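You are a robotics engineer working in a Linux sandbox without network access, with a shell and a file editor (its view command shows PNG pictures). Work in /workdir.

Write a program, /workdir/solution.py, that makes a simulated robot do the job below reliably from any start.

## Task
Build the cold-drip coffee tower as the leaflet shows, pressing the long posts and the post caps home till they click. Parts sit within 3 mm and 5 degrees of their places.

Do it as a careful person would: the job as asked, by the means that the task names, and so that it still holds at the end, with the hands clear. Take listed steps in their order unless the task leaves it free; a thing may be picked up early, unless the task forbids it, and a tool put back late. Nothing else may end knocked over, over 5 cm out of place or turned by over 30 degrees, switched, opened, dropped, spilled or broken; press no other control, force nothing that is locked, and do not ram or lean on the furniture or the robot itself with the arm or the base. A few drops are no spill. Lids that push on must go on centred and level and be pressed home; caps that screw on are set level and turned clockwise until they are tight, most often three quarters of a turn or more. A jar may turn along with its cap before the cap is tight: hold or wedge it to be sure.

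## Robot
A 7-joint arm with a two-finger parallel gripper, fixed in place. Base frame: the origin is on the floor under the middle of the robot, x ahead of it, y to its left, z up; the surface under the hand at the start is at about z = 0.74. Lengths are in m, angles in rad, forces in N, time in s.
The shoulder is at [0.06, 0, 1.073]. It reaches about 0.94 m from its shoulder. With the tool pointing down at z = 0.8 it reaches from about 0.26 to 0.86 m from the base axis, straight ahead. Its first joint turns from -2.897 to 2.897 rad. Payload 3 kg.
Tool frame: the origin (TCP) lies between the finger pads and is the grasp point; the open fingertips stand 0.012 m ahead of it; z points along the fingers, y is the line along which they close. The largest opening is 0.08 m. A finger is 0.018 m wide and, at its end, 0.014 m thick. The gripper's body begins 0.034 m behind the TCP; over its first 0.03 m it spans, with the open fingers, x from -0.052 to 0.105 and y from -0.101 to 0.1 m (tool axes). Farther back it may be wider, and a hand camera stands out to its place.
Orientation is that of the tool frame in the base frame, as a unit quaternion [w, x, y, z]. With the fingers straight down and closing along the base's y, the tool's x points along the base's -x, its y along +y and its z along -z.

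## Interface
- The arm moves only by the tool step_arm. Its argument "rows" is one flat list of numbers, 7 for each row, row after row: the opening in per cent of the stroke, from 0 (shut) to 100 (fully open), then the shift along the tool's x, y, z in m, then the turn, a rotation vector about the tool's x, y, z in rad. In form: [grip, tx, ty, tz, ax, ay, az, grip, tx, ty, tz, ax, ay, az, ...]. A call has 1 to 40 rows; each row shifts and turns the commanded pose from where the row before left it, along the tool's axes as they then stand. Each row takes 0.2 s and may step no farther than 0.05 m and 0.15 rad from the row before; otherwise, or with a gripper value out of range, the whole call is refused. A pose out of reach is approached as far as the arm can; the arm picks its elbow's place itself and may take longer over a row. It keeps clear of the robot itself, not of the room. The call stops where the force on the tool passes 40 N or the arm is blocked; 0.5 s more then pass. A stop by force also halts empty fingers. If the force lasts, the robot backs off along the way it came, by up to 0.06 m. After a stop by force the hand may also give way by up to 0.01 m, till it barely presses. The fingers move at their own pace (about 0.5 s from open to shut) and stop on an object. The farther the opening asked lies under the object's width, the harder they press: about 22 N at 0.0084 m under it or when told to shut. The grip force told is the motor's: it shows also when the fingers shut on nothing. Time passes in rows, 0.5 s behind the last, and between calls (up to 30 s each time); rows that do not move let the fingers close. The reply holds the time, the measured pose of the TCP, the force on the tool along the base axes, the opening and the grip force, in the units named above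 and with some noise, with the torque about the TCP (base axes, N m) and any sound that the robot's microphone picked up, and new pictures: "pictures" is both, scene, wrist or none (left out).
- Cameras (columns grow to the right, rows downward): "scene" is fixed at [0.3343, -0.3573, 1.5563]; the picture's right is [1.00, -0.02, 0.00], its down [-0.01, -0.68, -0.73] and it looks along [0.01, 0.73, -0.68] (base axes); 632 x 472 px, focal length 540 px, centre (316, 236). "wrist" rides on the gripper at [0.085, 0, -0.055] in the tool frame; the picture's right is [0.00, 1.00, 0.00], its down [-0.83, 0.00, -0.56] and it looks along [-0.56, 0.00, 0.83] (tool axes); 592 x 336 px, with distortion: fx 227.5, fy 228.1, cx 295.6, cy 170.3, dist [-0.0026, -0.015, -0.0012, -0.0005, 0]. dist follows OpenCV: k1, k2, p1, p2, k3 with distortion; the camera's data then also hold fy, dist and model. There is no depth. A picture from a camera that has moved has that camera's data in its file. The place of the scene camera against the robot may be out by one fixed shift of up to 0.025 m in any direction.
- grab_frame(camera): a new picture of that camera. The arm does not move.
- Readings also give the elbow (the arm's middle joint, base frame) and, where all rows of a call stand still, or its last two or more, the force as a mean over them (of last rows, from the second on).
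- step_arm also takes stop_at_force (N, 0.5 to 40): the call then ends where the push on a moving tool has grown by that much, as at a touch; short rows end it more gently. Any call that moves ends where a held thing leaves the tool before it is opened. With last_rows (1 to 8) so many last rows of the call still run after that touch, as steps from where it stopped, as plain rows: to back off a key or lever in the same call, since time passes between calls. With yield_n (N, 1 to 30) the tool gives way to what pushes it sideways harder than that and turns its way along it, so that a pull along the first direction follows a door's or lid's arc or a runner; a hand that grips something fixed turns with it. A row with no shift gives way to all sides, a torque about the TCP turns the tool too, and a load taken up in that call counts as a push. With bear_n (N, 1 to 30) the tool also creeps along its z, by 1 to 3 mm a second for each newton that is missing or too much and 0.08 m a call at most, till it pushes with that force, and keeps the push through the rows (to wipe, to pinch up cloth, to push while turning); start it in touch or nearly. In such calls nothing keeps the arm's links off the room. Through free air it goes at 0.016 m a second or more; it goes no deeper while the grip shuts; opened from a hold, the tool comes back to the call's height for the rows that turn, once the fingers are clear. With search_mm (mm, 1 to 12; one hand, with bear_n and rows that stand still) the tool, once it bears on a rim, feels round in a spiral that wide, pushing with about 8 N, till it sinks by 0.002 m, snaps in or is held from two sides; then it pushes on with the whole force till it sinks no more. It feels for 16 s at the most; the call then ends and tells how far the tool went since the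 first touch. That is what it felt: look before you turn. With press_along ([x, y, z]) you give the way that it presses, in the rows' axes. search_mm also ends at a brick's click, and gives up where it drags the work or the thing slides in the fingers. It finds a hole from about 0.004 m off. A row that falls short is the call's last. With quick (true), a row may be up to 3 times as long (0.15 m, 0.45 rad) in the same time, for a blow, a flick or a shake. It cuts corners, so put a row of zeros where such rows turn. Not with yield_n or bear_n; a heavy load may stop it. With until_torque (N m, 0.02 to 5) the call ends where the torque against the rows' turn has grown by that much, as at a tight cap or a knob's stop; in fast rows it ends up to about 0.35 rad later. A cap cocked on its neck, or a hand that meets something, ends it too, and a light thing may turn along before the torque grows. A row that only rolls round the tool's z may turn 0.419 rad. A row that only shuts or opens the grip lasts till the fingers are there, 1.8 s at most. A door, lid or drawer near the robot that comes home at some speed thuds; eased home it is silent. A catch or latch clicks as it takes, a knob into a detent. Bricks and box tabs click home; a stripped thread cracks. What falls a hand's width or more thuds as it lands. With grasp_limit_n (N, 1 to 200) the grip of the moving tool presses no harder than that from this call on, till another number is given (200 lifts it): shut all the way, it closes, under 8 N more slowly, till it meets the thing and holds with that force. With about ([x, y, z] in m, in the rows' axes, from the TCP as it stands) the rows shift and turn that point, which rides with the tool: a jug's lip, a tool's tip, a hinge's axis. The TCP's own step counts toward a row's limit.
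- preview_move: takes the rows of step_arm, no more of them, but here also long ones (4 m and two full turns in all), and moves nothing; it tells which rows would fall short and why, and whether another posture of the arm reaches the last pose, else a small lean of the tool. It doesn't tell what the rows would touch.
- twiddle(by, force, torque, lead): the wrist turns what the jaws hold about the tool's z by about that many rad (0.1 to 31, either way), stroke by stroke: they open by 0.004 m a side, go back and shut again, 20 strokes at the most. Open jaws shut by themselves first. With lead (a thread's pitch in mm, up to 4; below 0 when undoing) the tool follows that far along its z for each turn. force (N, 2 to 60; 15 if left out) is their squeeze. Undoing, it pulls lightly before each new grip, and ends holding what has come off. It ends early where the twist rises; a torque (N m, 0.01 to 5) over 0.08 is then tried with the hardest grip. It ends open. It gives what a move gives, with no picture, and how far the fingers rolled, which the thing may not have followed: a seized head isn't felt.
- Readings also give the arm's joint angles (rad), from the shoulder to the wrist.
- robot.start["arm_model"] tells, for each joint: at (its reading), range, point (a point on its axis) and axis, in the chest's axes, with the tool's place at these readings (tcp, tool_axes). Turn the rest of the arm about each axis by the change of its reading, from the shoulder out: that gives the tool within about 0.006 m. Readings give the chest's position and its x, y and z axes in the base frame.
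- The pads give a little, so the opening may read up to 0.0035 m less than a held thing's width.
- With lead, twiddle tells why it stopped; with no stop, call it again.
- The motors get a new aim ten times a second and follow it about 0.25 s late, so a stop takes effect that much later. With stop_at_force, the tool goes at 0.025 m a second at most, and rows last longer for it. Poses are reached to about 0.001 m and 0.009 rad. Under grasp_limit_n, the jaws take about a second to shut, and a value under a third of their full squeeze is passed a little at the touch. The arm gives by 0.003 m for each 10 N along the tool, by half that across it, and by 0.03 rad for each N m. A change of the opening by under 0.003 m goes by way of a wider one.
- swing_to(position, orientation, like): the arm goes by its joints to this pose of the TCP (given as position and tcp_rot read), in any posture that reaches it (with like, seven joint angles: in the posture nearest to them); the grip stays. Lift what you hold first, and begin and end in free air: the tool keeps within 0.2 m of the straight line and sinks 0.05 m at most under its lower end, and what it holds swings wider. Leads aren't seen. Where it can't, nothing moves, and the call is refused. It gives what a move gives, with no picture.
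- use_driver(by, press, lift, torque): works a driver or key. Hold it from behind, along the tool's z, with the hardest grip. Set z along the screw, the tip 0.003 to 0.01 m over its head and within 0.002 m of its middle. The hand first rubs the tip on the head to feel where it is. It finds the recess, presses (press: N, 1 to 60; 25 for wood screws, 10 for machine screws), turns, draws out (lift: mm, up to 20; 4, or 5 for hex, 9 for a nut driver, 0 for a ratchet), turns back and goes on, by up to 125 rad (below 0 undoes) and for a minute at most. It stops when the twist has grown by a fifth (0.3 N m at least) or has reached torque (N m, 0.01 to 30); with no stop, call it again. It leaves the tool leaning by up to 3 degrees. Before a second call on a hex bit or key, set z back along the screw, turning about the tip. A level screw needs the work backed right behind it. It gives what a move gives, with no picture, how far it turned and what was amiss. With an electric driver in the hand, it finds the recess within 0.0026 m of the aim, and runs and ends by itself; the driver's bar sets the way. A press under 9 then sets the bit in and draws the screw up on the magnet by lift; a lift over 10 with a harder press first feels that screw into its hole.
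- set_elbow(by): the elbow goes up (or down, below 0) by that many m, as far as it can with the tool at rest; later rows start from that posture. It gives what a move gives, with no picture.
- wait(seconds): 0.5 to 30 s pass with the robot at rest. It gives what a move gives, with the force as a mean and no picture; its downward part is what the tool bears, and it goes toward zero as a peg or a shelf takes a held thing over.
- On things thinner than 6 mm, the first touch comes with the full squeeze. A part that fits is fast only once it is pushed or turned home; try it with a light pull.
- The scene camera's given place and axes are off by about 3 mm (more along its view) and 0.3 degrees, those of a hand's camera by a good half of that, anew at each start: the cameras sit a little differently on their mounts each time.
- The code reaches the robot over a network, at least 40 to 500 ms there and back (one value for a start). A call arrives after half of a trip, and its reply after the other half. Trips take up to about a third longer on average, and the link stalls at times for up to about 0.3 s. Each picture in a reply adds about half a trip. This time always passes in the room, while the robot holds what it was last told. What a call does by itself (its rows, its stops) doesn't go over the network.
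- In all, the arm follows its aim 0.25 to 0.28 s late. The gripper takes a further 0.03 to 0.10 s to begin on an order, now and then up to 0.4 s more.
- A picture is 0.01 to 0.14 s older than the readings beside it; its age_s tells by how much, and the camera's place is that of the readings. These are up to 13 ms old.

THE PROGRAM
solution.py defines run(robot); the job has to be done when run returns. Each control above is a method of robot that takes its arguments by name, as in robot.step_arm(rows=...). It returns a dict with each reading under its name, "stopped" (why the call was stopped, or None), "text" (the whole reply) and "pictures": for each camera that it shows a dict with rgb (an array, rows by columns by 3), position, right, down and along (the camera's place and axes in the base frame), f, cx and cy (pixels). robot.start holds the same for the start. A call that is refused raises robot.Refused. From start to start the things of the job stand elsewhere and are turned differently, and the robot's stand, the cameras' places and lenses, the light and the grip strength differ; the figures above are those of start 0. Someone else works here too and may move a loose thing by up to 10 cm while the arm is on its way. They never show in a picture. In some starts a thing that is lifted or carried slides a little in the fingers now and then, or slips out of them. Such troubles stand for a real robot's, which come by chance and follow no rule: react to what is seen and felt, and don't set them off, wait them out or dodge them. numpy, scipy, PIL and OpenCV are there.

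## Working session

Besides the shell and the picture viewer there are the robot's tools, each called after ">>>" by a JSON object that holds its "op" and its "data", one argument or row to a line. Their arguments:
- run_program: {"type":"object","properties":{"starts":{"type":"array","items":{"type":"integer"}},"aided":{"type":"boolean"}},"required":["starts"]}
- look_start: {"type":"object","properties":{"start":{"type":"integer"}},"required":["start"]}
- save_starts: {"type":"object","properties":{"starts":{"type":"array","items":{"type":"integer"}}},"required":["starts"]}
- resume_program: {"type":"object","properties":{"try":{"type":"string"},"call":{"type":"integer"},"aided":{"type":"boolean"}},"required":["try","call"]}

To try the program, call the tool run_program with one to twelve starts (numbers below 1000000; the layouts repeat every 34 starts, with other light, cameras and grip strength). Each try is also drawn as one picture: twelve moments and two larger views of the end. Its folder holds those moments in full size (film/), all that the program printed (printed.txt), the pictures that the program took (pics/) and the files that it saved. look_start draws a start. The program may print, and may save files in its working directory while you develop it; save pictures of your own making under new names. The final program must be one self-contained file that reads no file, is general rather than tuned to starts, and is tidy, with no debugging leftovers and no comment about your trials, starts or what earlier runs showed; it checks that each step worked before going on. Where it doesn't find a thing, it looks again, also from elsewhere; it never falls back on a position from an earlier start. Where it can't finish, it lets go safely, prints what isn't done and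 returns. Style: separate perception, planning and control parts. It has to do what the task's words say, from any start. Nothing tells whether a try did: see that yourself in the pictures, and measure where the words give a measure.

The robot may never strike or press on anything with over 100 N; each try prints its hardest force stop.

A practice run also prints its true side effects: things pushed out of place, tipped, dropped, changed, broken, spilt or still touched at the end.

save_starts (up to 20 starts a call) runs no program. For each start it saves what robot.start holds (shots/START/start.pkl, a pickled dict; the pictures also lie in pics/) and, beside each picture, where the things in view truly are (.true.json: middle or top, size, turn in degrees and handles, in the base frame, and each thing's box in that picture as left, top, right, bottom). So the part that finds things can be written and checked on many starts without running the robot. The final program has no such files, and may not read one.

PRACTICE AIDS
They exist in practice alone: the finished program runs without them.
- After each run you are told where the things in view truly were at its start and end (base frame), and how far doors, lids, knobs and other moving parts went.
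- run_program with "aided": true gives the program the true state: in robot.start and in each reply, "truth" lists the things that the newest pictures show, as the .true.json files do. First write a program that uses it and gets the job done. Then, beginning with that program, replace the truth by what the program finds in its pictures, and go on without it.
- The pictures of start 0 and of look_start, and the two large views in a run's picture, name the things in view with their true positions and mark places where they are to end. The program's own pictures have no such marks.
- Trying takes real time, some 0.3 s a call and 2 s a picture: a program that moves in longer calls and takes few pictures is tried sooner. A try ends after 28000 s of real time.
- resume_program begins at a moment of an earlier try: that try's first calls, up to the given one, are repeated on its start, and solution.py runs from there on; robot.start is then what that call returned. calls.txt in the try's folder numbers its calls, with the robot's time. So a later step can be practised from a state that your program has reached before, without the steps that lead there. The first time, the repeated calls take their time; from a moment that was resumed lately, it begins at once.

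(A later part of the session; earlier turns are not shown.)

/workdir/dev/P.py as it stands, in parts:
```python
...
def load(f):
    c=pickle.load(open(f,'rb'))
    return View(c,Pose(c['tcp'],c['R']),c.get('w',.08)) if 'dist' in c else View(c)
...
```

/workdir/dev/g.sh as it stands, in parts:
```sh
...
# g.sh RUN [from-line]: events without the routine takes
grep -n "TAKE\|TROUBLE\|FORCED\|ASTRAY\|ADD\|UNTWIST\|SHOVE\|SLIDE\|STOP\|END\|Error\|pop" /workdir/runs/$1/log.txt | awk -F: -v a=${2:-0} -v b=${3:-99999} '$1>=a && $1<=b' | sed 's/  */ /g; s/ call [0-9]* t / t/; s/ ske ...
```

```bash
cd /workdir; for s in 0 1 3 6 8 9; do echo "== $s"; grep "JUGGLE\|FORCED\|TROUBLE\|TAKE\|Error\|HEARD" runs/037_start$s/log.txt | grep -v "lean 0 pitch -\?[0-9]*->-\?[0-9]* .* lean 0$" | sed 's/  */ /g; s/ call [0-9]* t / t/; s/ skew -\?0 / /; s/ net 0 call.*//; s/JUGGLE //; s/missing \[\]//' | cut -c1-150; done
```

```text
== 0
 HEARD thud
 HEARD thud
 FORCED DROP grounds cylinder h 194 tilt 28 at [147. 473. 0.]
 state [] missing ['grounds cylinder']
 end grounds cylinder LOST
 HEARD thud
 FORCED DROP shower lid h 182 tilt 20 at [131. 473. 0.]
 state ['shower lid [144.9 512.7 0. ] lean 0 to 0'] 
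 end shower lid ok
 HEARD thud
 FORCED DROP filter disc h 194 tilt 8 at [ 51. 585. 0.]
 state ['filter disc [180.8 686.2 0. ] lean 0 to 0'] 
 end filter disc ok
 FORCED DROP flask lid h 85 tilt 24 at [ 67. 601. 0.]
 state ['flask lid [ 14.5 632.2 0. ] lean 0 to 0'] 
 end flask lid ok
 HEARD thud
 HEARD thud, thud
 FORCED DROP funnel lid h 201 tilt 20 at [ 67. 553. 0.]
 state [] missing ['funnel lid']
 end funnel lid LOST
 HEARD thud
 FORCED DROP water flask h 139 tilt 9 at [579. 121. 0.]
 state ['water flask [626.4 49.9 24.5] lean 65 to -25'] 
TAKE water flask t835 at [626.4 49.9 24.5] lean 65 pitch -37->28 turn -26->51 hold 90 cost 8.3 goal [579. 137. 0.] lean 0
 end water flask ok
 HEARD thud
 FORCED DROP glass carafe h 174 tilt 22 at [579. 25. 0.]
 state ['glass carafe [598.5 -2.9 0. ] lean 0 to 0'] 
 end glass carafe ok
 HEARD thud
 FORCED DROP post cap h 134 tilt 30 at [ 67. 553. 0.]
 state ['post cap [229. 398.2 0. ] lean 0 to 0', 'post cap [608.7 514.2 0. ] lean 0 to 0', 'post cap [ 72.6 634.6 9.7] lean 89 to -89'] 
TAKE post cap t1154 at [ 72.6 634.6 9.7] lean 89 pitch 1->2 turn 3->1 hold 3 cost 0.8 goal [ 67. 580. 10.] lean 90
 end post cap FALLEN
== 1
 TROUBLE ('the funnel lid is not where it was',) call 46
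 state ['funnel lid [219.3 308.6 0. ] lean 0 to 0'] 
 end funnel lid ok
 HEARD thud
 FORCED DROP water flask h 139 tilt 26 at [601. 185. 0.]
 state ['water flask [567.1 129.8 24.8] lean 65 to -124'] 
TAKE water flask t292 at [567.1 129.8 24.8] lean 65 pitch 37->-28 turn 49->-90 hold 90 cost 8.3 goal [601. 185. 0.] lean 0
 TROUBLE ('the arm was stopped (stopped in row 7: the force on the tool passed its limit at 40 N (the readings are from after the stop); the commanded
 state ['water flask [557. 111.3 25.1] lean 66 to -126'] 
TAKE water flask t377 at [557. 111.3 25.1] lean 66 pitch 38->-28 turn 49->-87 hold 90 cost 17.5 goal [601. 185. 0.] lean 0
 end water flask ok
 HEARD thud
 HEARD crash
 FORCED DROP glass carafe h 157 tilt 9 at [505. 89. 0.]
 state [] missing ['glass carafe']
 end glass carafe LOST
 HEARD thud
 FORCED DROP shower lid h 155 tilt 15 at [ 57. 537. 0.]
 state ['shower lid [ 99.5 544.2 18.5] lean 174 to 113'] 
 end shower lid FALLEN
 HEARD thud
 HEARD crash
 FORCED DROP grounds cylinder h 122 tilt 18 at [553. 217. 0.]
 state [] missing ['grounds cylinder']
 end grounds cylinder LOST
 HEARD thud
 FORCED DROP flask lid h 136 tilt 12 at [553. 217. 0.]
 state ['flask lid [518.8 211.6 0. ] lean 0 to 0'] 
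 end flask lid ok
 TROUBLE ('the part slipped out of the fingers',) call 340
 state ['filter disc [215. 466.1 0. ] lean 0 to 0'] 
 end filter disc ok
 HEARD thud
 FORCED DROP post cap h 148 tilt 30 at [521. 105. 0.]
 state ['post cap [371.1 151.7 0. ] lean 0 to 0', 'post cap [382.8 295.9 0. ] lean 0 to 0', 'post cap [595.1 140.6 9.7] lean 88 to 160'] 
 TROUBLE ('the part slipped out of the fingers',) call 387
 state ['post cap [371.1 151.7 0. ] lean 0 to 0', 'post cap [382.8 295.9 0. ] lean 0 to 0', 'post cap [582.1 111.5 10.1] lean 90 to 158'] 
TAKE post cap t1483 at [582.1 111.5 10.1] lean 90 pitch 6->6 turn 146->13 hold 3 cost 2.5 goal [607.5 163.5 10. ] lean 90
 TROUBLE ('the arm was stopped (stopped in row 7: the force on the tool passed its limit at 40 N (the readings are from after the stop); the commanded
 state ['post cap [371.1 151.7 0. ] lean 0 to 0', 'post cap [382.8 295.9 0. ] lean 0 to 0', 'post cap [598.1 114.1 10.1] lean 90 to 140'] 
TAKE post cap t1588 at [598.1 114.1 10.1] lean 90 pitch -6->-6 turn -53->193 hold 3 cost 3.1 goal [607.5 163.5 10. ] lean 90
 end post cap FALLEN
== 3
 HEARD thud
 FORCED DROP flask lid h 141 tilt 19 at [617. 137. 0.]
 state ['flask lid [598.2 149.5 0. ] lean 0 to 0'] 
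 end flask lid ok
 HEARD thud
 FORCED DROP post cap h 183 tilt 11 at [201. 569. 0.]
 state ['post cap [484.5 139. 0. ] lean 0 to 0', 'post cap [367.3 388. 0. ] lean 0 to 0', 'post cap [ 84.6 493.6 10. ] lean 90 to 43'] 
TAKE post cap t310 at [ 84.6 493.6 10. ] lean 90 pitch -2->-2 turn 136->74 hold 3 cost 7.5 goal [191.5 558.5 10. ] lean 90
 end post cap ok
 HEARD thud
 FORCED DROP grounds cylinder h 152 tilt 17 at [601. 41. 0.]
 state ['grounds cylinder [618.8 -3.6 0. ] lean 0 to 0'] 
 end grounds cylinder ok
 HEARD thud
 FORCED DROP glass carafe h 183 tilt 29 at [217. 665. 0.]
 state ['glass carafe [170.7 519.8 39.9] lean 90 to -157'] 
TAKE glass carafe t586 at [170.7 519.8 39.9] lean 90 pitch -50->40 turn 115->-44 hold 91 cost 14.9 goal [217. 665. 0.] lean 0
 end glass carafe ok
 TROUBLE ('the shower lid is not where it was',) call 210
 state ['shower lid [145.1 443.8 0. ] lean 0 to 0'] 
 end shower lid ok
 HEARD thud
 FORCED DROP funnel lid h 171 tilt 23 at [249. 441. 0.]
 state ['funnel lid [217.6 432.9 0. ] lean 0 to 0'] 
 end funnel lid ok
 HEARD thud, thud
 FORCED DROP filter disc h 80 tilt 29 at [537. 73. 0.]
 state [] missing ['filter disc']
 end filter disc LOST
 HEARD thud
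 FORCED DROP water flask h 124 tilt 28 at [537. 73. 0.]
 state ['water flask [555.2 30.1 0. ] lean 0 to 0'] 
 end water flask ok
== 6
 HEARD thud
 FORCED DROP grounds cylinder h 126 tilt 23 at [563. 93. 0.]
 state ['grounds cylinder [539.1 131.4 0. ] lean 0 to 0'] 
 end grounds cylinder ok
 FORCED DROP funnel lid h 87 tilt 27 at [627. 205. 0.]
 state ['funnel lid [629.8 222.7 0. ] lean 0 to 0'] 
 end funnel lid ok
 HEARD thud
 FORCED DROP filter disc h 217 tilt 26 at [115. 509. 0.]
 state [] missing ['filter disc']
 end filter disc LOST
 FORCED DROP post cap h 87 tilt 13 at [115. 509. 0.]
 state ['post cap [186.9 470.5 0. ] lean 0 to 0', 'post cap [368.2 255.3 0. ] lean 0 to 0', 'post cap [173.2 586.1 9.6] lean 87 to 35'] 
TAKE post cap t577 at [173.2 586.1 9.6] lean 87 pitch 1->-2 turn -43->126 hold 3 cost 4.0 goal [124.5 514.5 10. ] lean 90
 end post cap FALLEN
 HEARD thud
 FORCED DROP water flask h 141 tilt 22 at [627. 77. 0.]
 state ['water flask [605.9 107.3 0. ] lean 0 to 0'] 
 end water flask ok
 HEARD thud
 FORCED DROP shower lid h 106 tilt 19 at [659. -19. 0.]
 state ['shower lid [685.3 -15.4 0. ] lean 0 to 0'] 
 end shower lid ok
 HEARD thud
 FORCED DROP glass carafe h 156 tilt 10 at [691. 157. 0.]
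 state ['glass carafe [702.7 151.4 0. ] lean 0 to 0'] 
 end glass carafe ok
 FORCED DROP flask lid h 100 tilt 18 at [531. 45. 0.]
 state ['flask lid [582.1 -29.3 0. ] lean 0 to 0'] 
 end flask lid ok
== 8
 HEARD thud
 HEARD thud, thud
 FORCED DROP filter disc h 202 tilt 17 at [241. 489. 0.]
 state [] missing ['filter disc']
 end filter disc LOST
 HEARD thud, thud
 HEARD thud
 FORCED DROP post cap h 132 tilt 10 at [241. 489. 0.]
 state ['post cap [591.7 358. 0. ] lean 0 to 0', 'post cap [488.4 223.4 0. ] lean 0 to 0', 'post cap [685.2 276. 17.4] lean 0 to 0'] 
 end post cap ok
 TROUBLE ('the part slipped out of the fingers',) call 191
 state ['water flask [807.8 36.8 0. ] lean 0 to 0'] 
 end water flask ok
 HEARD thud
 FORCED DROP funnel lid h 106 tilt 12 at [273. 489. 0.]
 state ['funnel lid [305.6 500. 0. ] lean 0 to 0'] 
 end funnel lid ok
 TROUBLE ('the part slipped out of the fingers',) call 238
 state ['flask lid [295. 784.3 0. ] lean 0 to 0'] 
 end flask lid ok
 HEARD thud
 FORCED DROP glass carafe h 163 tilt 21 at [593. 201. 0.]
 state ['glass carafe [664.9 122. 39.3] lean 90 to -30'] 
TAKE glass carafe t849 at [664.9 122. 39.3] lean 90 pitch -30->60 turn -36->52 hold 91 cost 17.9 goal [593. 169. 0.] lean 0
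 end glass carafe ok
 HEARD thud
 HEARD crash
 FORCED DROP grounds cylinder h 208 tilt 11 at [753. 73. 0.]
 state [] missing ['grounds cylinder']
 end grounds cylinder LOST
 HEARD thud
 FORCED DROP shower lid h 120 tilt 8 at [209. 521. 0.]
 state ['shower lid [180.1 532. 0. ] lean 0 to 0'] 
 end shower lid ok
== 9
 HEARD thud
 FORCED DROP filter disc h 180 tilt 28 at [137. 515. 0.]
 TROUBLE ('the arm was stopped (out of reach)',) call 116
 TROUBLE ('the arm was stopped (out of reach)',) call 118
 TROUBLE ('the arm was stopped (out of reach)',) call 119
 TROUBLE ('the arm was stopped (out of reach)',) call 120
 TROUBLE ('the arm was stopped (out of reach)',) call 121
 TROUBLE ('the arm was stopped (out of reach)',) call 122
 TROUBLE ('the arm was stopped (out of reach)',) call 123
 TROUBLE ('the arm was stopped (out of reach)',) call 124
 TROUBLE ('the arm was stopped (out of reach)',) call 125
 TROUBLE ('the arm was stopped (out of reach)',) call 126
 TROUBLE ('the arm was stopped (out of reach)',) call 127
 TROUBLE ('the arm was stopped (out of reach)',) call 128
 TROUBLE ('the arm was stopped (out of reach)',) call 129
 TROUBLE ('the arm was stopped (out of reach)',) call 130
 TROUBLE ('the arm was stopped (out of reach)',) call 131
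 TROUBLE ('the arm was stopped (out of reach)',) call 132
 TROUBLE ('the arm was stopped (out of reach)',) call 133
 TROUBLE ('the arm was stopped (out of reach)',) call 134
 TROUBLE ('the arm was stopped (out of reach)',) call 135
 TROUBLE ('the arm was stopped (out of reach)',) call 136
 TROUBLE ('the arm was stopped (out of reach)',) call 137
 TROUBLE ('the arm was stopped (out of reach)',) call 138
 TROUBLE ('the arm was stopped (out of reach)',) call 139
 TROUBLE ('the arm was stopped (out of reach)',) call 140
 TROUBLE ('the arm was stopped (out of reach)',) call 141
 TROUBLE ('the arm was stopped (out of reach)',) call 142
 TROUBLE ('the arm was stopped (out of reach)',) call 144
 TROUBLE ('the arm was stopped (out of reach)',) call 145
 TROUBLE ('the arm was stopped (out of reach)',) call 146
 TROUBLE ('the arm was stopped (out of reach)',) call 147
 TROUBLE ('the arm was stopped (out of reach)',) call 148
 TROUBLE ('the arm was stopped (out of reach)',) call 149
 TROUBLE ('the arm was stopped (out of reach)',) call 150
 TROUBLE ('the arm was stopped (out of reach)',) call 151
 TROUBLE ('the arm was stopped (out of reach)',) call 152
 TROUBLE ('the arm was stopped (out of reach)',) call 153
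 TROUBLE ('the arm was stopped (out of reach)',) call 154
 TROUBLE ('the arm was stopped (out of reach)',) call 155
 TROUBLE ('the arm was stopped (out of reach)',) call 156
 TROUBLE ('the arm was stopped (out of reach)',) call 157
 TROUBLE ('the arm was stopped (out of reach)',) call 158
 TROUBLE ('the arm was stopped (out of reach)',) call 159
 TROUBLE ('the arm was stopped (out of reach)',) call 160
 TROUBLE ('the arm was stopped (out of reach)',) call 161
 TROUBLE ('the arm was stopped (out of reach)',) call 162
 TROUBLE ('the arm was stopped (out of reach)',) call 163
 TROUBLE ('the arm was stopped (out of reach)',) call 164
 TROUBLE ('the arm was stopped (out of reach)',) call 165
 TROUBLE ('the arm was stopped (out of reach)',) call 166
 TROUBLE ('the arm was stopped (out of reach)',) call 167
 TROUBLE ('the arm was stopped (out of reach)',) call 168
 TROUBLE ('the arm was stopped (out of reach)',) call 170
 TROUBLE ('the arm was stopped (out of reach)',) call 172
 TROUBLE ('the arm was stopped (out of reach)',) call 173
 TROUBLE ('the arm was stopped (out of reach)',) call 174
 TROUBLE ('the arm was stopped (out of reach)',) call 175
 TROUBLE ('the arm was stopped (out of reach)',) call 176
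 TROUBLE ('the arm was stopped (out of reach)',) call 177
 TROUBLE ('the arm was stopped (out of reach)',) call 178
 TROUBLE ('the arm was stopped (out of reach)',) call 179
 TROUBLE ('the arm was stopped (out of reach)',) call 180
 TROUBLE ('the arm was stopped (out of reach)',) call 181
 TROUBLE ('the arm was stopped (out of reach)',) call 182
 TROUBLE ('the arm was stopped (out of reach)',) call 183
 TROUBLE ('the arm was stopped (out of reach)',) call 184
 TROUBLE ('the arm was stopped (out of reach)',) call 185
 TROUBLE ('the arm was stopped (out of reach)',) call 186
 TROUBLE ('the arm was stopped (out of reach)',) call 187
 TROUBLE ('the arm was stopped (out of reach)',) call 188
 TROUBLE ('the arm was stopped (out of reach)',) call 189
 TROUBLE ('the arm was stopped (out of reach)',) call 190
 TROUBLE ('the arm was stopped (out of reach)',) call 191
 TROUBLE ('the arm was stopped (out of reach)',) call 192
 TROUBLE ('the arm was stopped (out of reach)',) call 193
 TROUBLE ('the arm was stopped (out of reach)',) call 194
 TROUBLE ('the arm was stopped (out of reach)',) call 195
 TROUBLE ('the arm was stopped (out of reach)',) call 196
 TROUBLE ('the arm was stopped (out of reach)',) call 198
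 TROUBLE ('the arm was stopped (out of reach)',) call 199
 TROUBLE ('the arm was stopped (out of reach)',) call 200
 TROUBLE ('the arm was stopped (out of reach)',) call 201
 TROUBLE ('the arm was stopped (out of reach)',) call 202
 TROUBLE ('the arm was stopped (out of reach)',) call 203
 TROUBLE ('the arm was stopped (out of reach)',) call 204
 TROUBLE ('the arm was stopped (out of reach)',) call 205
 TROUBLE ('the arm was stopped (out of reach)',) call 206
 TROUBLE ('the arm was stopped (out of reach)',) call 207
 TROUBLE ('the arm was stopped (out of reach)',) call 208
 TROUBLE ('the arm was stopped (out of reach)',) call 209
 TROUBLE ('the arm was stopped (out of reach)',) call 210
 TROUBLE ('the arm was stopped (out of reach)',) call 211
 TROUBLE ('the arm was stopped (out of reach)',) call 212
 TROUBLE ('the arm was stopped (out of reach)',) call 213
 TROUBLE ('the arm was stopped (out of reach)',) call 214
 TROUBLE ('the arm was stopped (out of reach)',) call 215
 TROUBLE ('the arm was stopped (out of reach)',) call 216
 TROUBLE ('the arm was stopped (out of reach)',) call 217
 TROUBLE ('the arm was stopped (out of reach)',) call 218
 TROUBLE ('the arm was stopped (out of reach)',) call 219
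 TROUBLE ('the arm was stopped (out of reach)',) call 220
 TROUBLE ('the arm was stopped (out of reach)',) call 221
 TROUBLE ('the arm was stopped (out of reach)',) call 222
 TROUBLE ('the arm was stopped (out of reach)',) call 224
 TROUBLE ('the arm was stopped (out of reach)',) call 226
 TROUBLE ('the arm was stopped (out of reach)',) call 227
 TROUBLE ('the arm was stopped (out of reach)',) call 228
 TROUBLE ('the arm was stopped (out of reach)',) call 229
 TROUBLE ('the arm was stopped (out of reach)',) call 230
 TROUBLE ('the arm was stopped (out of reach)',) call 231
 TROUBLE ('the arm was stopped (out of reach)',) call 232
 TROUBLE ('the arm was stopped (out of reach)',) call 233
 TROUBLE ('the arm was stopped (out of reach)',) call 234
 TROUBLE ('the arm was stopped (out of reach)',) call 235
 TROUBLE ('the arm was stopped (out of reach)',) call 236
 TROUBLE ('the arm was stopped (out of reach)',) call 237
 TROUBLE ('the arm was stopped (out of reach)',) call 238
 TROUBLE ('the arm was stopped (out of reach)',) call 239
 TROUBLE ('the arm was stopped (out of reach)',) call 240
 TROUBLE ('the arm was stopped (out of reach)',) call 241
 TROUBLE ('the arm was stopped (out of reach)',) call 242
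 TROUBLE ('the arm was stopped (out of reach)',) call 243
 TROUBLE ('the arm was stopped (out of reach)',) call 244
 TROUBLE ('the arm was stopped (out of reach)',) call 245
 TROUBLE ('the arm was stopped (out of reach)',) call 246
 TROUBLE ('the arm was stopped (out of reach)',) call 247
 TROUBLE ('the arm was stopped (out of reach)',) call 248
 TROUBLE ('the arm was stopped (out of reach)',) call 249
 TROUBLE ('the arm was stopped (out of reach)',) call 250
 end filter disc LOST
 TROUBLE ('the arm was stopped (out of reach)',) call 252
 TROUBLE ('the arm was stopped (out of reach)',) call 253
 TROUBLE ('the arm was stopped (out of reach)',) call 254
 TROUBLE ('the arm was stopped (out of reach)',) call 255
 TROUBLE ('the arm was stopped (out of reach)',) call 256
 TROUBLE ('the arm was stopped (out of reach)',) call 257
 TROUBLE ('the arm was stopped (out of reach)',) call 258
 TROUBLE ('the arm was stopped (out of reach)',) call 259
 TROUBLE ('the arm was stopped (out of reach)',) call 260
 TROUBLE ('the arm was stopped (out of reach)',) call 261
 TROUBLE ('the arm was stopped (out of reach)',) call 262
 TROUBLE ('the arm was stopped (out of reach)',) call 263
 TROUBLE ('the arm was stopped (out of reach)',) call 264
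 TROUBLE ('the arm was stopped (out of reach)',) call 265
 TROUBLE ('the arm was stopped (out of reach)',) call 266
 TROUBLE ('the arm was stopped (out of reach)',) call 267
 TROUBLE ('the arm was stopped (out of reach)',) call 268
 TROUBLE ('the arm was stopped (out of reach)',) call 269
 TROUBLE ('the arm was stopped (out of reach)',) call 270
 TROUBLE ('the arm was stopped (out of reach)',) call 271
 TROUBLE ('the arm was stopped (out of reach)',) call 272
 TROUBLE ('the arm was stopped (out of reach)',) call 273
 TROUBLE ('the arm was stopped (out of reach)',) call 274
 TROUBLE ('the arm was stopped (out of reach)',) call 275
 TROUBLE ('the arm was stopped (out of reach)',) call 276
 TROUBLE ('the arm was stopped (out of reach)',) call 278
 TROUBLE ('the arm was stopped (out of reach)',) call 279
 TROUBLE ('the arm was stopped (out of reach)',) call 280
 TROUBLE ('the arm was stopped (out of reach)',) call 281
 TROUBLE ('the arm was stopped (out of reach)',) call 282
 TROUBLE ('the arm was stopped (out of reach)',) call 283
 TROUBLE ('the arm was stopped (out of reach)',) call 284
 TROUBLE ('the arm was stopped (out of reach)',) call 285
 TROUBLE ('the arm was stopped (out of reach)',) call 286
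 TROUBLE ('the arm was stopped (out of reach)',) call 287
 TROUBLE ('the arm was stopped (out of reach)',) call 288
 TROUBLE ('the arm was stopped (out of reach)',) call 289
 TROUBLE ('the arm was stopped (out of reach)',) call 290
 TROUBLE ('the arm was stopped (out of reach)',) call 291
 TROUBLE ('the arm was stopped (out of reach)',) call 292
 TROUBLE ('the arm was stopped (out of reach)',) call 293
 TROUBLE ('the arm was stopped (out of reach)',) call 294
 TROUBLE ('the arm was stopped (out of reach)',) call 295
 TROUBLE ('the arm was stopped (out of reach)',) call 296
 TROUBLE ('the arm was stopped (out of reach)',) call 297
 TROUBLE ('the arm was stopped (out of reach)',) call 298
 TROUBLE ('the arm was stopped (out of reach)',) call 299
 TROUBLE ('the arm was stopped (out of reach)',) call 300
 TROUBLE ('the arm was stopped (out of reach)',) call 301
 TROUBLE ('the arm was stopped (out of reach)',) call 302
 HEARD thud
 HEARD thud
 FORCED DROP post cap h 209 tilt 9 at [137. 515. 0.]
 state ['post cap [313.2 452.8 0. ] lean 0 to 0', 'post cap [318.2 353.3 0. ] lean 0 to 0', 'post cap [508. 294.3 17.2] lean 0 to 0'] 
 end post cap ok
 HEARD thud
 FORCED DROP funnel lid h 148 tilt 9 at [137. 515. 0.]
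 state ['funnel lid [132.3 519.4 0. ] lean 0 to 0'] 
 end funnel lid ok
 HEARD thud
 FORCED DROP grounds cylinder h 196 tilt 30 at [585. 131. 0.]
 state [] missing ['grounds cylinder']
 end grounds cylinder LOST
 HEARD thud
 FORCED DROP shower lid h 124 tilt 24 at [585. 131. 0.]
 state ['shower lid [593.2 134.3 0. ] lean 0 to 0'] 
 end shower lid ok
 HEARD crash
 FORCED DROP water flask h 184 tilt 14 at [505. 83. 0.]
 state [] missing ['water flask']
 end water flask LOST
 HEARD thud
 FORCED DROP flask lid h 218 tilt 30 at [505. 83. 0.]
 state ['flask lid [560. 134.6 13.3] lean 42 to 177'] 
TAKE flask lid t1497 at [560. 134.6 13.3] lean 42 pitch -10->32 turn 162->70 hold 9 cost 18.3 goal [505. 83. 0.] lean 0
 TROUBLE ('the fingers met something over the flask lid',) call 617
 state ['flask lid [560. 134.4 13.4] lean 41 to 177'] 
TAKE flask lid t1568 at [560. 134.4 13.4] lean 41 pitch 3->-46 turn 162->-99 hold 9 cost 27.3 goal [521. 93. 28.8] lean 90
 TROUBLE ('the fingers met something over the flask lid',) call 636
 state ['flask lid [560.1 134.5 13.5] lean 41 to 177'] 
TAKE flask lid t1649 at [560.1 134.5 13.5] lean 41 pitch -1->-50 turn 162->-99 hold 9 cost 39.1 goal [521. 93. 28.8] lean 90
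 TROUBLE ('the fingers met something over the flask lid',) call 659
 end flask lid FALLEN
 HEARD thud
 FORCED DROP glass carafe h 208 tilt 24 at [217. 435. 0.]
 state ['glass carafe [267.6 293.4 39.6] lean 90 to -71'] 
TAKE flask lid t1753 at [559.9 134.4 13.5] lean 41 pitch 5->-36 turn -18->-62 hold 9 cost 11.6 goal [521. 67. 0.] lean 0
 TROUBLE ('the fingers met something over the flask lid',) call 692
 state ['glass carafe [267.6 293.4 39.6] lean 90 to -71'] 
TAKE glass carafe t1826 at [267.6 293.4 39.6] lean 90 pitch 34->-56 turn 70->29 hold 91 cost 17.3 goal [217. 435. 0.] lean 0
 end glass carafe ok
```

```bash
cd /workdir && L=runs/037_start9/log.txt; n=$(grep -n "out of reach" $L | head -1 | cut -d: -f1); sed -n "$((n-22)),$((n+3))p" $L | cut -c1-420; grep -n "UNTWIST" $L | head; sed -n 112,120p runs/037_start9/calls.txt | cut -c1-200; sed -n 143,146p runs/037_start9/calls.txt | cut -c1-200
```

```text
calibrate [-2.   0.8  0.3 -2.5 -1.   5.1] base [435.3 506.  740. ] sup 0.95
    v2 locate funnel lid [-1.6 -1.8 -0. ] sup 0.79 n 19
  take_in 15 views; missing []
TAKE filter disc call 40 t 104 at [218.4 460.1   0. ] lean 0 pitch 0->0 turn -1->-1 hold 51 skew 0 cost 0.1 goal [137. 515.   0.] lean 0
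    v20 locate filter disc [0.1 0.8 0. ] sup 0.76 n 152
    settle 0.2/3
    v21 inhand firm [ 0.6 -0.3 -0.   3.4  6.1  0. ] foot [-0.  -0.3  0. ] sup 0.90 n 155 w 13.0
    v21 inhand loose [  2.4   9.5 -15.9  57.3 -21.5  -0. ] foot [-13.5   1.   15.9] sup 0.66 n 140 w 13.0
    feel 0 mm 8.0 N free F [ 0.1 -0.1 -0.4] w 13.0 foot [218.1 460.1  29.9]
      HEARD  thud net 0 call 50 F [ 0.  -0.1  0.2] z 242.0
  FORCED DROP filter disc h 180 tilt 28 at [137. 515.   0.]
    feel 0 mm 12.0 N free F [-0.1 -0.2  0.1] w 29.7 tip [135.8 516.  260.3]
  CHECK views [22, 23, 24] at [137. 515.   0.] missing ['filter disc']
  take_in 3 views; missing ['filter disc']
  ASTRAY filter disc views [22, 23, 24] -> filter disc [220.4 713.9 111.8] lean 37 to 45
  ASTRAY filter disc views [25, 26, 27, 23, 22] -> None
    v39 locate filter disc [-0.3 -0.2 -0. ] sup 0.57 n 49
    v39 locate filter disc [ 0.4 -1.9 -0. ] sup 0.31 n 52
    v39 locate filter disc [-1.4  2.2  0. ] sup 0.21 n 29
  take_in 12 views; missing ['filter disc']
  take_in 24 views; missing ['filter disc']
  ASTRAY filter disc views [28, 29, 30, 31, 32, 33, 34, 35, 36, 37, 38, 39, 40, 41, 42, 43, 44, 45, 46, 47, 48, 49, 50, 51] -> filter disc [-15.6  50.7   8.4] lean 36 to 47
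      STOP call 116 ['position: [-0.1242, 0.2857, 1.0568]', 'contact_force: [0.1, 0.4, 0.5]', 'grip_width: 0.0037', 'gripper_force: 0.1', 'joint angles: [-0.07, 0.956, 2.323, 2.672, -0.674, 1.306, 0.239]', "out of reach, approached as far as the arm can: row 20 (row 20: the arm would meet the robot's body; short by 0.004 m and 0.017 rad)", "joints allow a turn about the tool's z of: [0.349, 0.0]"]
  TROUBLE ('the arm was stopped (out of reach)',) call 116
    preview False
      STOP call 118 ['position: [-0.1217, 0.2889, 1.2077]', 'contact_force: [0.2, 0.3, -0.3]', 'grip_width: 0.0037', 'gripper_force: 0.1', 'joint angles: [-0.017, 0.941, 2.513, 2.321, -0.501, 1.646, 0.194]', "out of reach, approached as far as the arm can: row 16 (row 16: the arm would meet the robot's body; short by 0.005 m and 0.0 rad)", "joints allow a turn about the tool's z of: [0.175, 0.0]"]
76:    UNTWIST [-0.   0.9  2.5  2.3 -0.5  1.6  0.2]
129:    UNTWIST [-0.   0.9  2.5  2.3 -0.5  1.6  0.2]
183:    UNTWIST [-0.   0.9  2.5  2.3 -0.5  1.7  0.2]
236:    UNTWIST [-0.   0.9  2.5  2.3 -0.5  1.7  0.2]
290:    UNTWIST [-0.   0.9  2.5  2.3 -0.5  1.7  0.2]
344:    UNTWIST [-0.   0.9  2.5  2.3 -0.5  1.7  0.2]
397:    UNTWIST [-0.   0.9  2.5  2.3 -0.5  1.7  0.2]
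409:    UNTWIST [ 1.4 -0.3  0.   1.9 -0.   1.5  0. ]
502:    UNTWIST [ 0.2 -0.3  0.   1.9  0.   1.5 -0. ]
530:    UNTWIST [ 0.3 -0.3  0.   1.9  0.   1.5 -0. ]
112 328.5 s step_arm
113 329.5 s step_arm
114 333.7 s step_arm
115 345.6 s step_arm
116 351.5 s step_arm
117 351.8 s preview_move
118 358.6 s step_arm
119 359.5 s step_arm
120 360.4 s step_arm
143 381.0 s preview_move
144 381.9 s step_arm
145 382.8 s step_arm
146 383.8 s step_arm
```

```bash
cd /workdir && L=runs/037_start1/log.txt; for n in $(grep -n "passed its limit" $L | grep TROUBLE | cut -d: -f1); do sed -n "$((n-8)),$((n+1))p" $L | cut -c1-330; echo; done
```

```text
  ASTRAY water flask views [32, 33, 34, 31, 30] -> water flask [567.1 129.8  24.8] lean 65 to -124
  ADD water flask [567.1 129.8  24.8] lean 65 to -124
  JUGGLE state ['water flask [567.1 129.8  24.8] lean 65 to -124'] missing []
    preview True
TAKE water flask call 87 t 292 at [567.1 129.8  24.8] lean 65 pitch 37->-28 turn 49->-90 hold 90 skew 0 cost 8.3 goal [601. 185.   0.] lean 0
    v35 locate water flask [0.2 0.2 5.1] sup 0.82 n 358
    settle 0.7/7 0.5/5
      STOP call 95 ['position: [0.5147, 0.0479, 0.8427]', 'contact_force: [0.5, -1.1, 1.0]', 'mean force: [-1.03, -0.81, 5.51]', 'grip_width: 0.0002', 'gripper_force: 0.0', 'joint angles: [0.171, 0.188, -0.115, 2.548, 1.625, 0.522, -2.429]', "joints allow a turn about the tool's z of: [4.363, -1.047]", 'stops so far: 1, the hard
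  TROUBLE ('the arm was stopped (stopped in row 7: the force on the tool passed its limit at 40 N (the readings are from after the stop); the commanded pose is now the measured one)',) call 95
    feel 0 mm 12.0 N free F [-1.  -0.8  5.5] w 0.2 tip [518.8  53.9  93.1]

  ADD water flask [345.2 231.7   0. ] lean 0 to 0
TAKE post cap call 422 t 1483 at [582.1 111.5  10.1] lean 90 pitch 6->6 turn 146->13 hold 3 skew 0 cost 2.5 goal [607.5 163.5  10. ] lean 90
    v157 locate post cap [-0.4 -0.5  3.7] sup 0.98 n 61
    settle 0.7/6 0.4/4 0.2/5
    v158 inhand firm [ 0.6 -0.3  0.  -0.  -0.2  0. ] foot [-0.1  0.2 -0.7] sup 1.00 n 33 w 18.7
    v158 inhand loose [ 0.  -0.2  1.1 -0.4 -0.9  0. ] foot [-1.1  0.2  0. ] sup 1.00 n 32 w 18.7
    feel 0 mm 8.0 N free F [ 0.1 -0.  -0.2] w 18.7 foot [581.3 111.2  40.5]
      STOP call 431 ['position: [0.5809, 0.1241, 0.7728]', 'contact_force: [0.4, 0.7, 0.9]', 'grip_width: 0.0002', 'gripper_force: 24.6', 'joint angles: [0.304, 0.532, -0.068, 2.199, 0.255, 0.476, -2.386]', "joints allow a turn about the tool's z of: [5.061, -2.094]", 'stops so far: 2, the hardest at 40 N', 'stopped in row 7: th
  TROUBLE ('the arm was stopped (stopped in row 7: the force on the tool passed its limit at 40 N (the readings are from after the stop); the commanded pose is now the measured one)',) call 431
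    feel 0 mm 12.0 N free F [0.4 0.7 0.9] w 0.2 tip [580.1 124.9  20.9]
```

```bash
cd /workdir && L=runs/037_start9/log.txt; sed -n '392,412p' $L | cut -c1-260 | grep -v TROUBLE; sed -n '74,80p' $L | cut -c1-200; sed -n '138,143p;298,306p' runs/037_start9/calls.txt | cut -c1-200; grep -n "swing" runs/037_start9/calls.txt | head
```

```text
      STOP call 301 ['position: [-0.1191, 0.2864, 1.21]', 'contact_force: [0.3, 0.5, 1.0]', 'grip_width: 0.0376', 'gripper_force: 0.1', 'joint angles: [-0.023, 0.944, 2.519, 2.318, -0.492, 1.658, 0.201]', "out of reach, approached as far as the arm can: row 1 
      STOP call 302 ['position: [-0.1191, 0.2864, 1.21]', 'contact_force: [0.1, -0.3, -0.1]', 'grip_width: 0.0376', 'gripper_force: 0.1', 'joint angles: [-0.023, 0.944, 2.519, 2.318, -0.49, 1.658, 0.201]', "out of reach, approached as far as the arm can: row 1
    UNTWIST [-0.   0.9  2.5  2.3 -0.5  1.7  0.2]
    elbow low 84 [-0.6  0.8  2.   1.9 -0.7  1.7  1. ]
    v52 locate post cap [0.1 0.4 0. ] sup 1.00 n 62
    settle 0.1/4
    v53 inhand firm [ 0.3 -0.1 -0.   0.1 -0.2  0. ] foot [-0.2 -0.2  0. ] sup 1.00 n 38 w 18.9
    v53 inhand loose [-0.7  3.5 -2.4  0.5 -2.4 -0. ] foot [-1.2  3.3  2.4] sup 0.25 n 52 w 18.9
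    feel 0 mm 8.0 N free F [ 0.1  0.1 -0.2] w 18.9 foot [359.5 390.6  30.2]
    elbow low 1 [-0.9 -0.1  2.3  2.3  0.1  0.8 -0.8]
      HEARD  thud net 0 call 315 F [-0.1 -0.4 -0.3] z 220.1
      HEARD  thud net 0 call 316 F [-0.1  0.  -0. ] z 250.5
  FORCED DROP post cap h 209 tilt 9 at [137. 515.   0.]
    preview True
    UNTWIST [ 1.4 -0.3  0.   1.9 -0.   1.5  0. ]
    feel 0 mm 12.0 N free F [-0.4 -0.5  0. ] w 35.7 tip [126.  444.7 507.8]
  CHECK views [54, 55, 56] at [137. 515.   0.] missing ['post cap']
  take_in 3 views; missing ['post cap']
      STOP call 142 ['position: [-0.1218, 0.289, 1.2076]', 'contact_force: [-0.3, -0.7, 0.0]', 'grip_width: 0.0037', 'gripper_force: 0.1', 'joint angles: [-0.017, 0.941, 2.513, 2.321, -0.501, 1.646, 0
  TROUBLE ('the arm was stopped (out of reach)',) call 142
    UNTWIST [-0.   0.9  2.5  2.3 -0.5  1.6  0.2]
    feel 0 mm 12.0 N free F [-0.3 -0.7  0. ] w 3.7 tip [-121.8  289.   455.6]
    preview False
      STOP call 144 ['position: [-0.1218, 0.289, 1.2076]', 'contact_force: [-0.9, -0.3, 0.5]', 'grip_width: 0.0037', 'gripper_force: 0.0', 'joint angles: [-0.017, 0.941, 2.513, 2.321, -0.501, 1.646, 0
  TROUBLE ('the arm was stopped (out of reach)',) call 144
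138 376.9 s step_arm
139 377.9 s step_arm
140 378.8 s step_arm
141 379.7 s step_arm
142 380.6 s step_arm
143 381.0 s preview_move
298 521.7 s step_arm
299 522.6 s step_arm
300 523.5 s step_arm
301 524.4 s step_arm
302 525.3 s step_arm
303 530.9 s step_arm
304 532.7 s set_elbow
305 541.4 s step_arm
306 550.2 s step_arm
319:319 577.8 s swing_to
599:599 1446.4 s swing_to
645:645 1611.3 s swing_to
```

```bash
cd /workdir && cat dev/t.py; grep -n "CHECK\|ASTRAY\|FORCED" runs/037_start6/log.txt | sed -n 5,14p | cut -c1-200; grep -n "CHECK\|ASTRAY\|FORCED" runs/037_start9/log.txt | grep -A6 "FORCED DROP grounds" | cut -c1-220
```

```text
exec(open('/workdir/dev/P.py').read())
ims=[]
for a in sys.argv[1:]:
    run,ns=a.split(':')
    ims+=[bgr(loadv(run,int(n))) for n in ns.split(',')]
tile(ims,3)
28:  CHECK views [30, 31, 32] at [627. 205.   0.] missing ['funnel lid']
30:  ASTRAY funnel lid views [33, 34, 35, 31, 30] -> funnel lid [629.9 222.8   0. ] lean 0 to 0
41:  FORCED DROP filter disc h 217 tilt 26 at [115. 509.   0.]
43:  CHECK views [38, 39, 40] at [115. 509.   0.] missing ['filter disc']
45:  ASTRAY filter disc views [38, 39, 40] -> filter disc [296.2 740.7  49.9] lean 41 to 48
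46:  ASTRAY filter disc views [41, 42, 43, 39, 38] -> None
52:  ASTRAY filter disc views [44, 45, 46, 47, 48, 49, 50, 51, 52, 53, 54, 55, 56, 57, 58, 59, 60, 61, 62, 63, 64, 65, 66, 67] -> filter disc [282.  833.3   7.3] lean 34 to 83
53:  ASTRAY filter disc views [68, 69, 70, 67, 65] -> None
63:  FORCED DROP post cap h 87 tilt 13 at [115. 509.   0.]
65:  CHECK views [73, 74, 75] at [115. 509.   0.] missing ['post cap']
445:  FORCED DROP grounds cylinder h 196 tilt 30 at [585. 131.   0.]
447:  CHECK views [94, 95, 96] at [585. 131.   0.] missing ['grounds cylinder']
449:  ASTRAY grounds cylinder views [94, 95, 96] -> grounds cylinder [555.9 123.5  52.5] lean 108 to -161
450:  ASTRAY grounds cylinder views [97, 98, 99, 94, 95] -> None
453:  ASTRAY grounds cylinder views [100, 101, 102, 103, 104, 105, 106, 107, 108, 109, 110, 111, 112, 113, 114, 115, 116, 117, 118, 119, 120, 121, 122, 123] -> None
464:  FORCED DROP shower lid h 124 tilt 24 at [585. 131.   0.]
466:  CHECK views [126, 127, 128] at [585. 131.   0.] missing ['shower lid']
```

```bash
cd /workdir && python dev/t.py 037_start6:38,39,40 037_start9:22,23,24 037_start9:94,95,96 037_start9:97,98,99
```

```text
(no output)
```

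View /workdir/view/a.png

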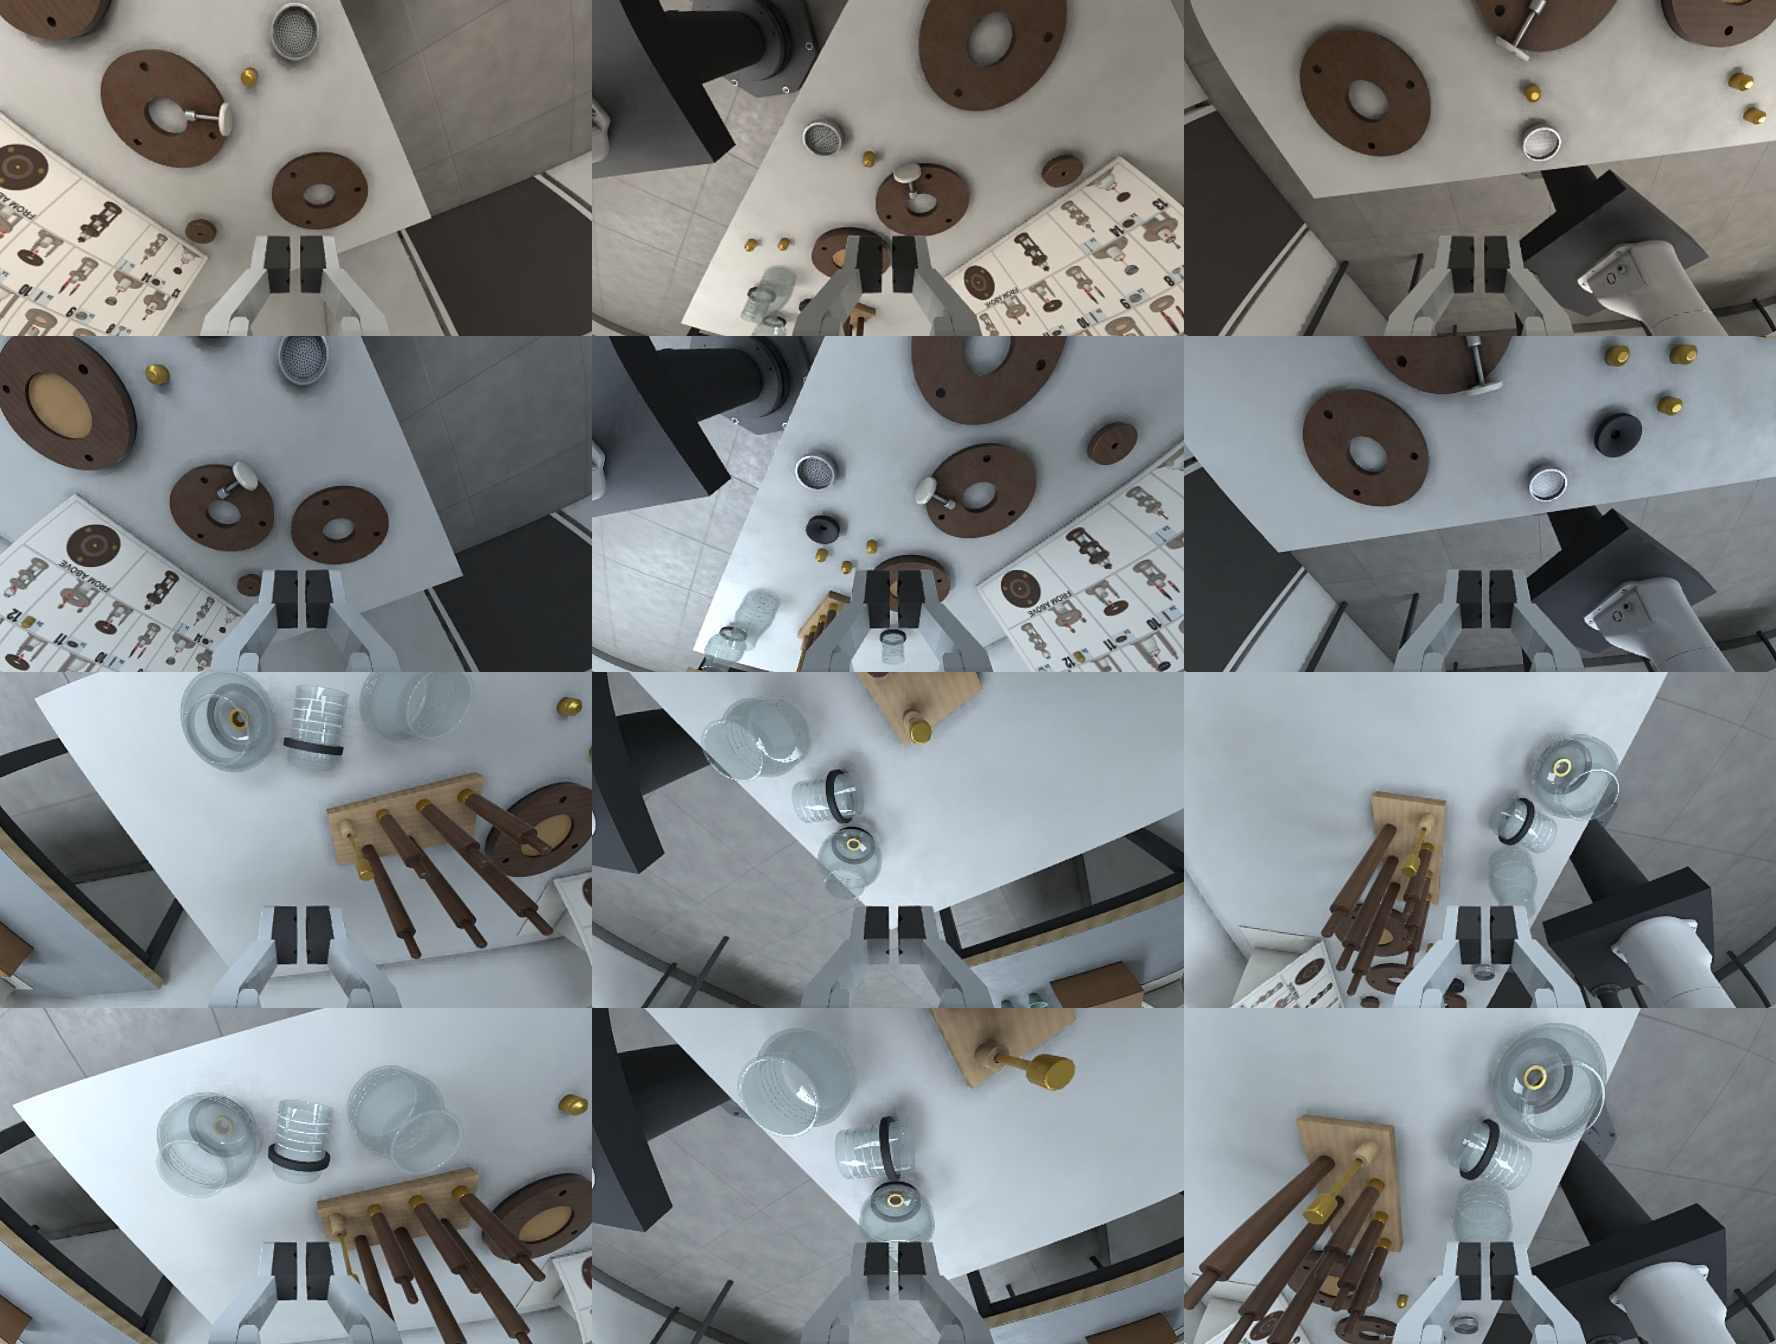

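```bash
cd /workdir && cat > /tmp/a.py <<'EOF'
exec(open('/workdir/dev/P.py').read())
for run,n,name in (('037_start6',38,'filter disc'),('037_start9',22,'filter disc'),('037_start9',97,'grounds cylinder')):
    c=pickle.load(open(f'runs/{run}/v{n:03d}.pkl','rb'))
    print([t for t in c['truth'] if t['name']==name])
EOF
python /tmp/a.py; cat dev/mkcases.py
```

```text
[{'name': 'filter disc', 'centre': [0.234, 0.531, 0.761], 'size': [0.044, 0.044, 0.058], 'yaw': -79.0, 'tilt': 93, 'foot_top_z': [0.728, 0.793]}]
[{'name': 'filter disc', 'centre': [0.219, 0.579, 0.761], 'size': [0.044, 0.044, 0.058], 'yaw': -42.0, 'tilt': 93, 'foot_top_z': [0.736, 0.786]}]
[{'name': 'grounds cylinder', 'centre': [0.51, 0.11, 0.772], 'size': [0.066, 0.066, 0.075], 'yaw': 39.0, 'tilt': 98, 'foot_top_z': [0.734, 0.811]}]
exec(open('/workdir/dev/P.py').read())
import re,glob
cases=[]
for f in sorted(glob.glob('runs/03*/log.txt')+glob.glob('runs/02[89]*/log.txt')):
    run=f.split('/')[1]; L=open(f).read().splitlines(); place=None; views=None
    for i,l in enumerate(L):
        m=re.match(r'  CHECK views \[([^\]]+)\] at \[([^\]]*)\]',l)
        if m: views=[int(x) for x in m.group(1).split(',')]; place=np.array(m.group(2).split(),float)*MM
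        m=re.match(r'  ASTRAY (.*?) views \[([^\]]*)\] -> (None|.*? \[([^\]]*)\] lean (\d+) to (-?\d+))',l)
        if m and [int(x) for x in m.group(2).split(',')]==views:
            k=m.group(1); last=None
            for q in L[i:i+14]:
                if q.startswith('TAKE') or 'FORCED' in q: break
                mm=re.match(r'  ASTRAY '+k+r' views .* -> .*? \[([^\]]*)\] lean (\d+) to (-?\d+)',q)
                if mm: last=mm
            want=None
            if last:
                lean,to=float(last.group(2))*DEG,float(last.group(3))*DEG; ax=np.sin(lean)*heading(to)+np.cos(lean)*UP
                want=(np.array(last.group(1).split(),float)*MM+TABLE*UP+ax*KN[k].height/2,ax)
            v=pickle.load(open(f'runs/{run}/v{views[0]:03d}.pkl','rb'))
            tr=[np.array(t['centre']) for n in views for t in pickle.load(open(f'runs/{run}/v{n:03d}.pkl','rb'))['truth'] or [] if t['name']==k]
            cases.append(dict(run=run,views=views,place=place,kind=k,want=want,first=m.group(3)!='None',truth=tr))
pickle.dump(cases,open('dev/cases.pkl','wb'))
import collections
print(len(cases),collections.Counter((c['kind'],c['want'] is not None) for c in cases))
for c in cases:
    if c['want'] is None or not c['first']: print(c['run'],c['views'][0],c['kind'],c['want'] and (c['want'][0]*1e3,c['want'][1]),c['place']*1e3,[t*1e3 for t in c['truth'][:1]])
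```

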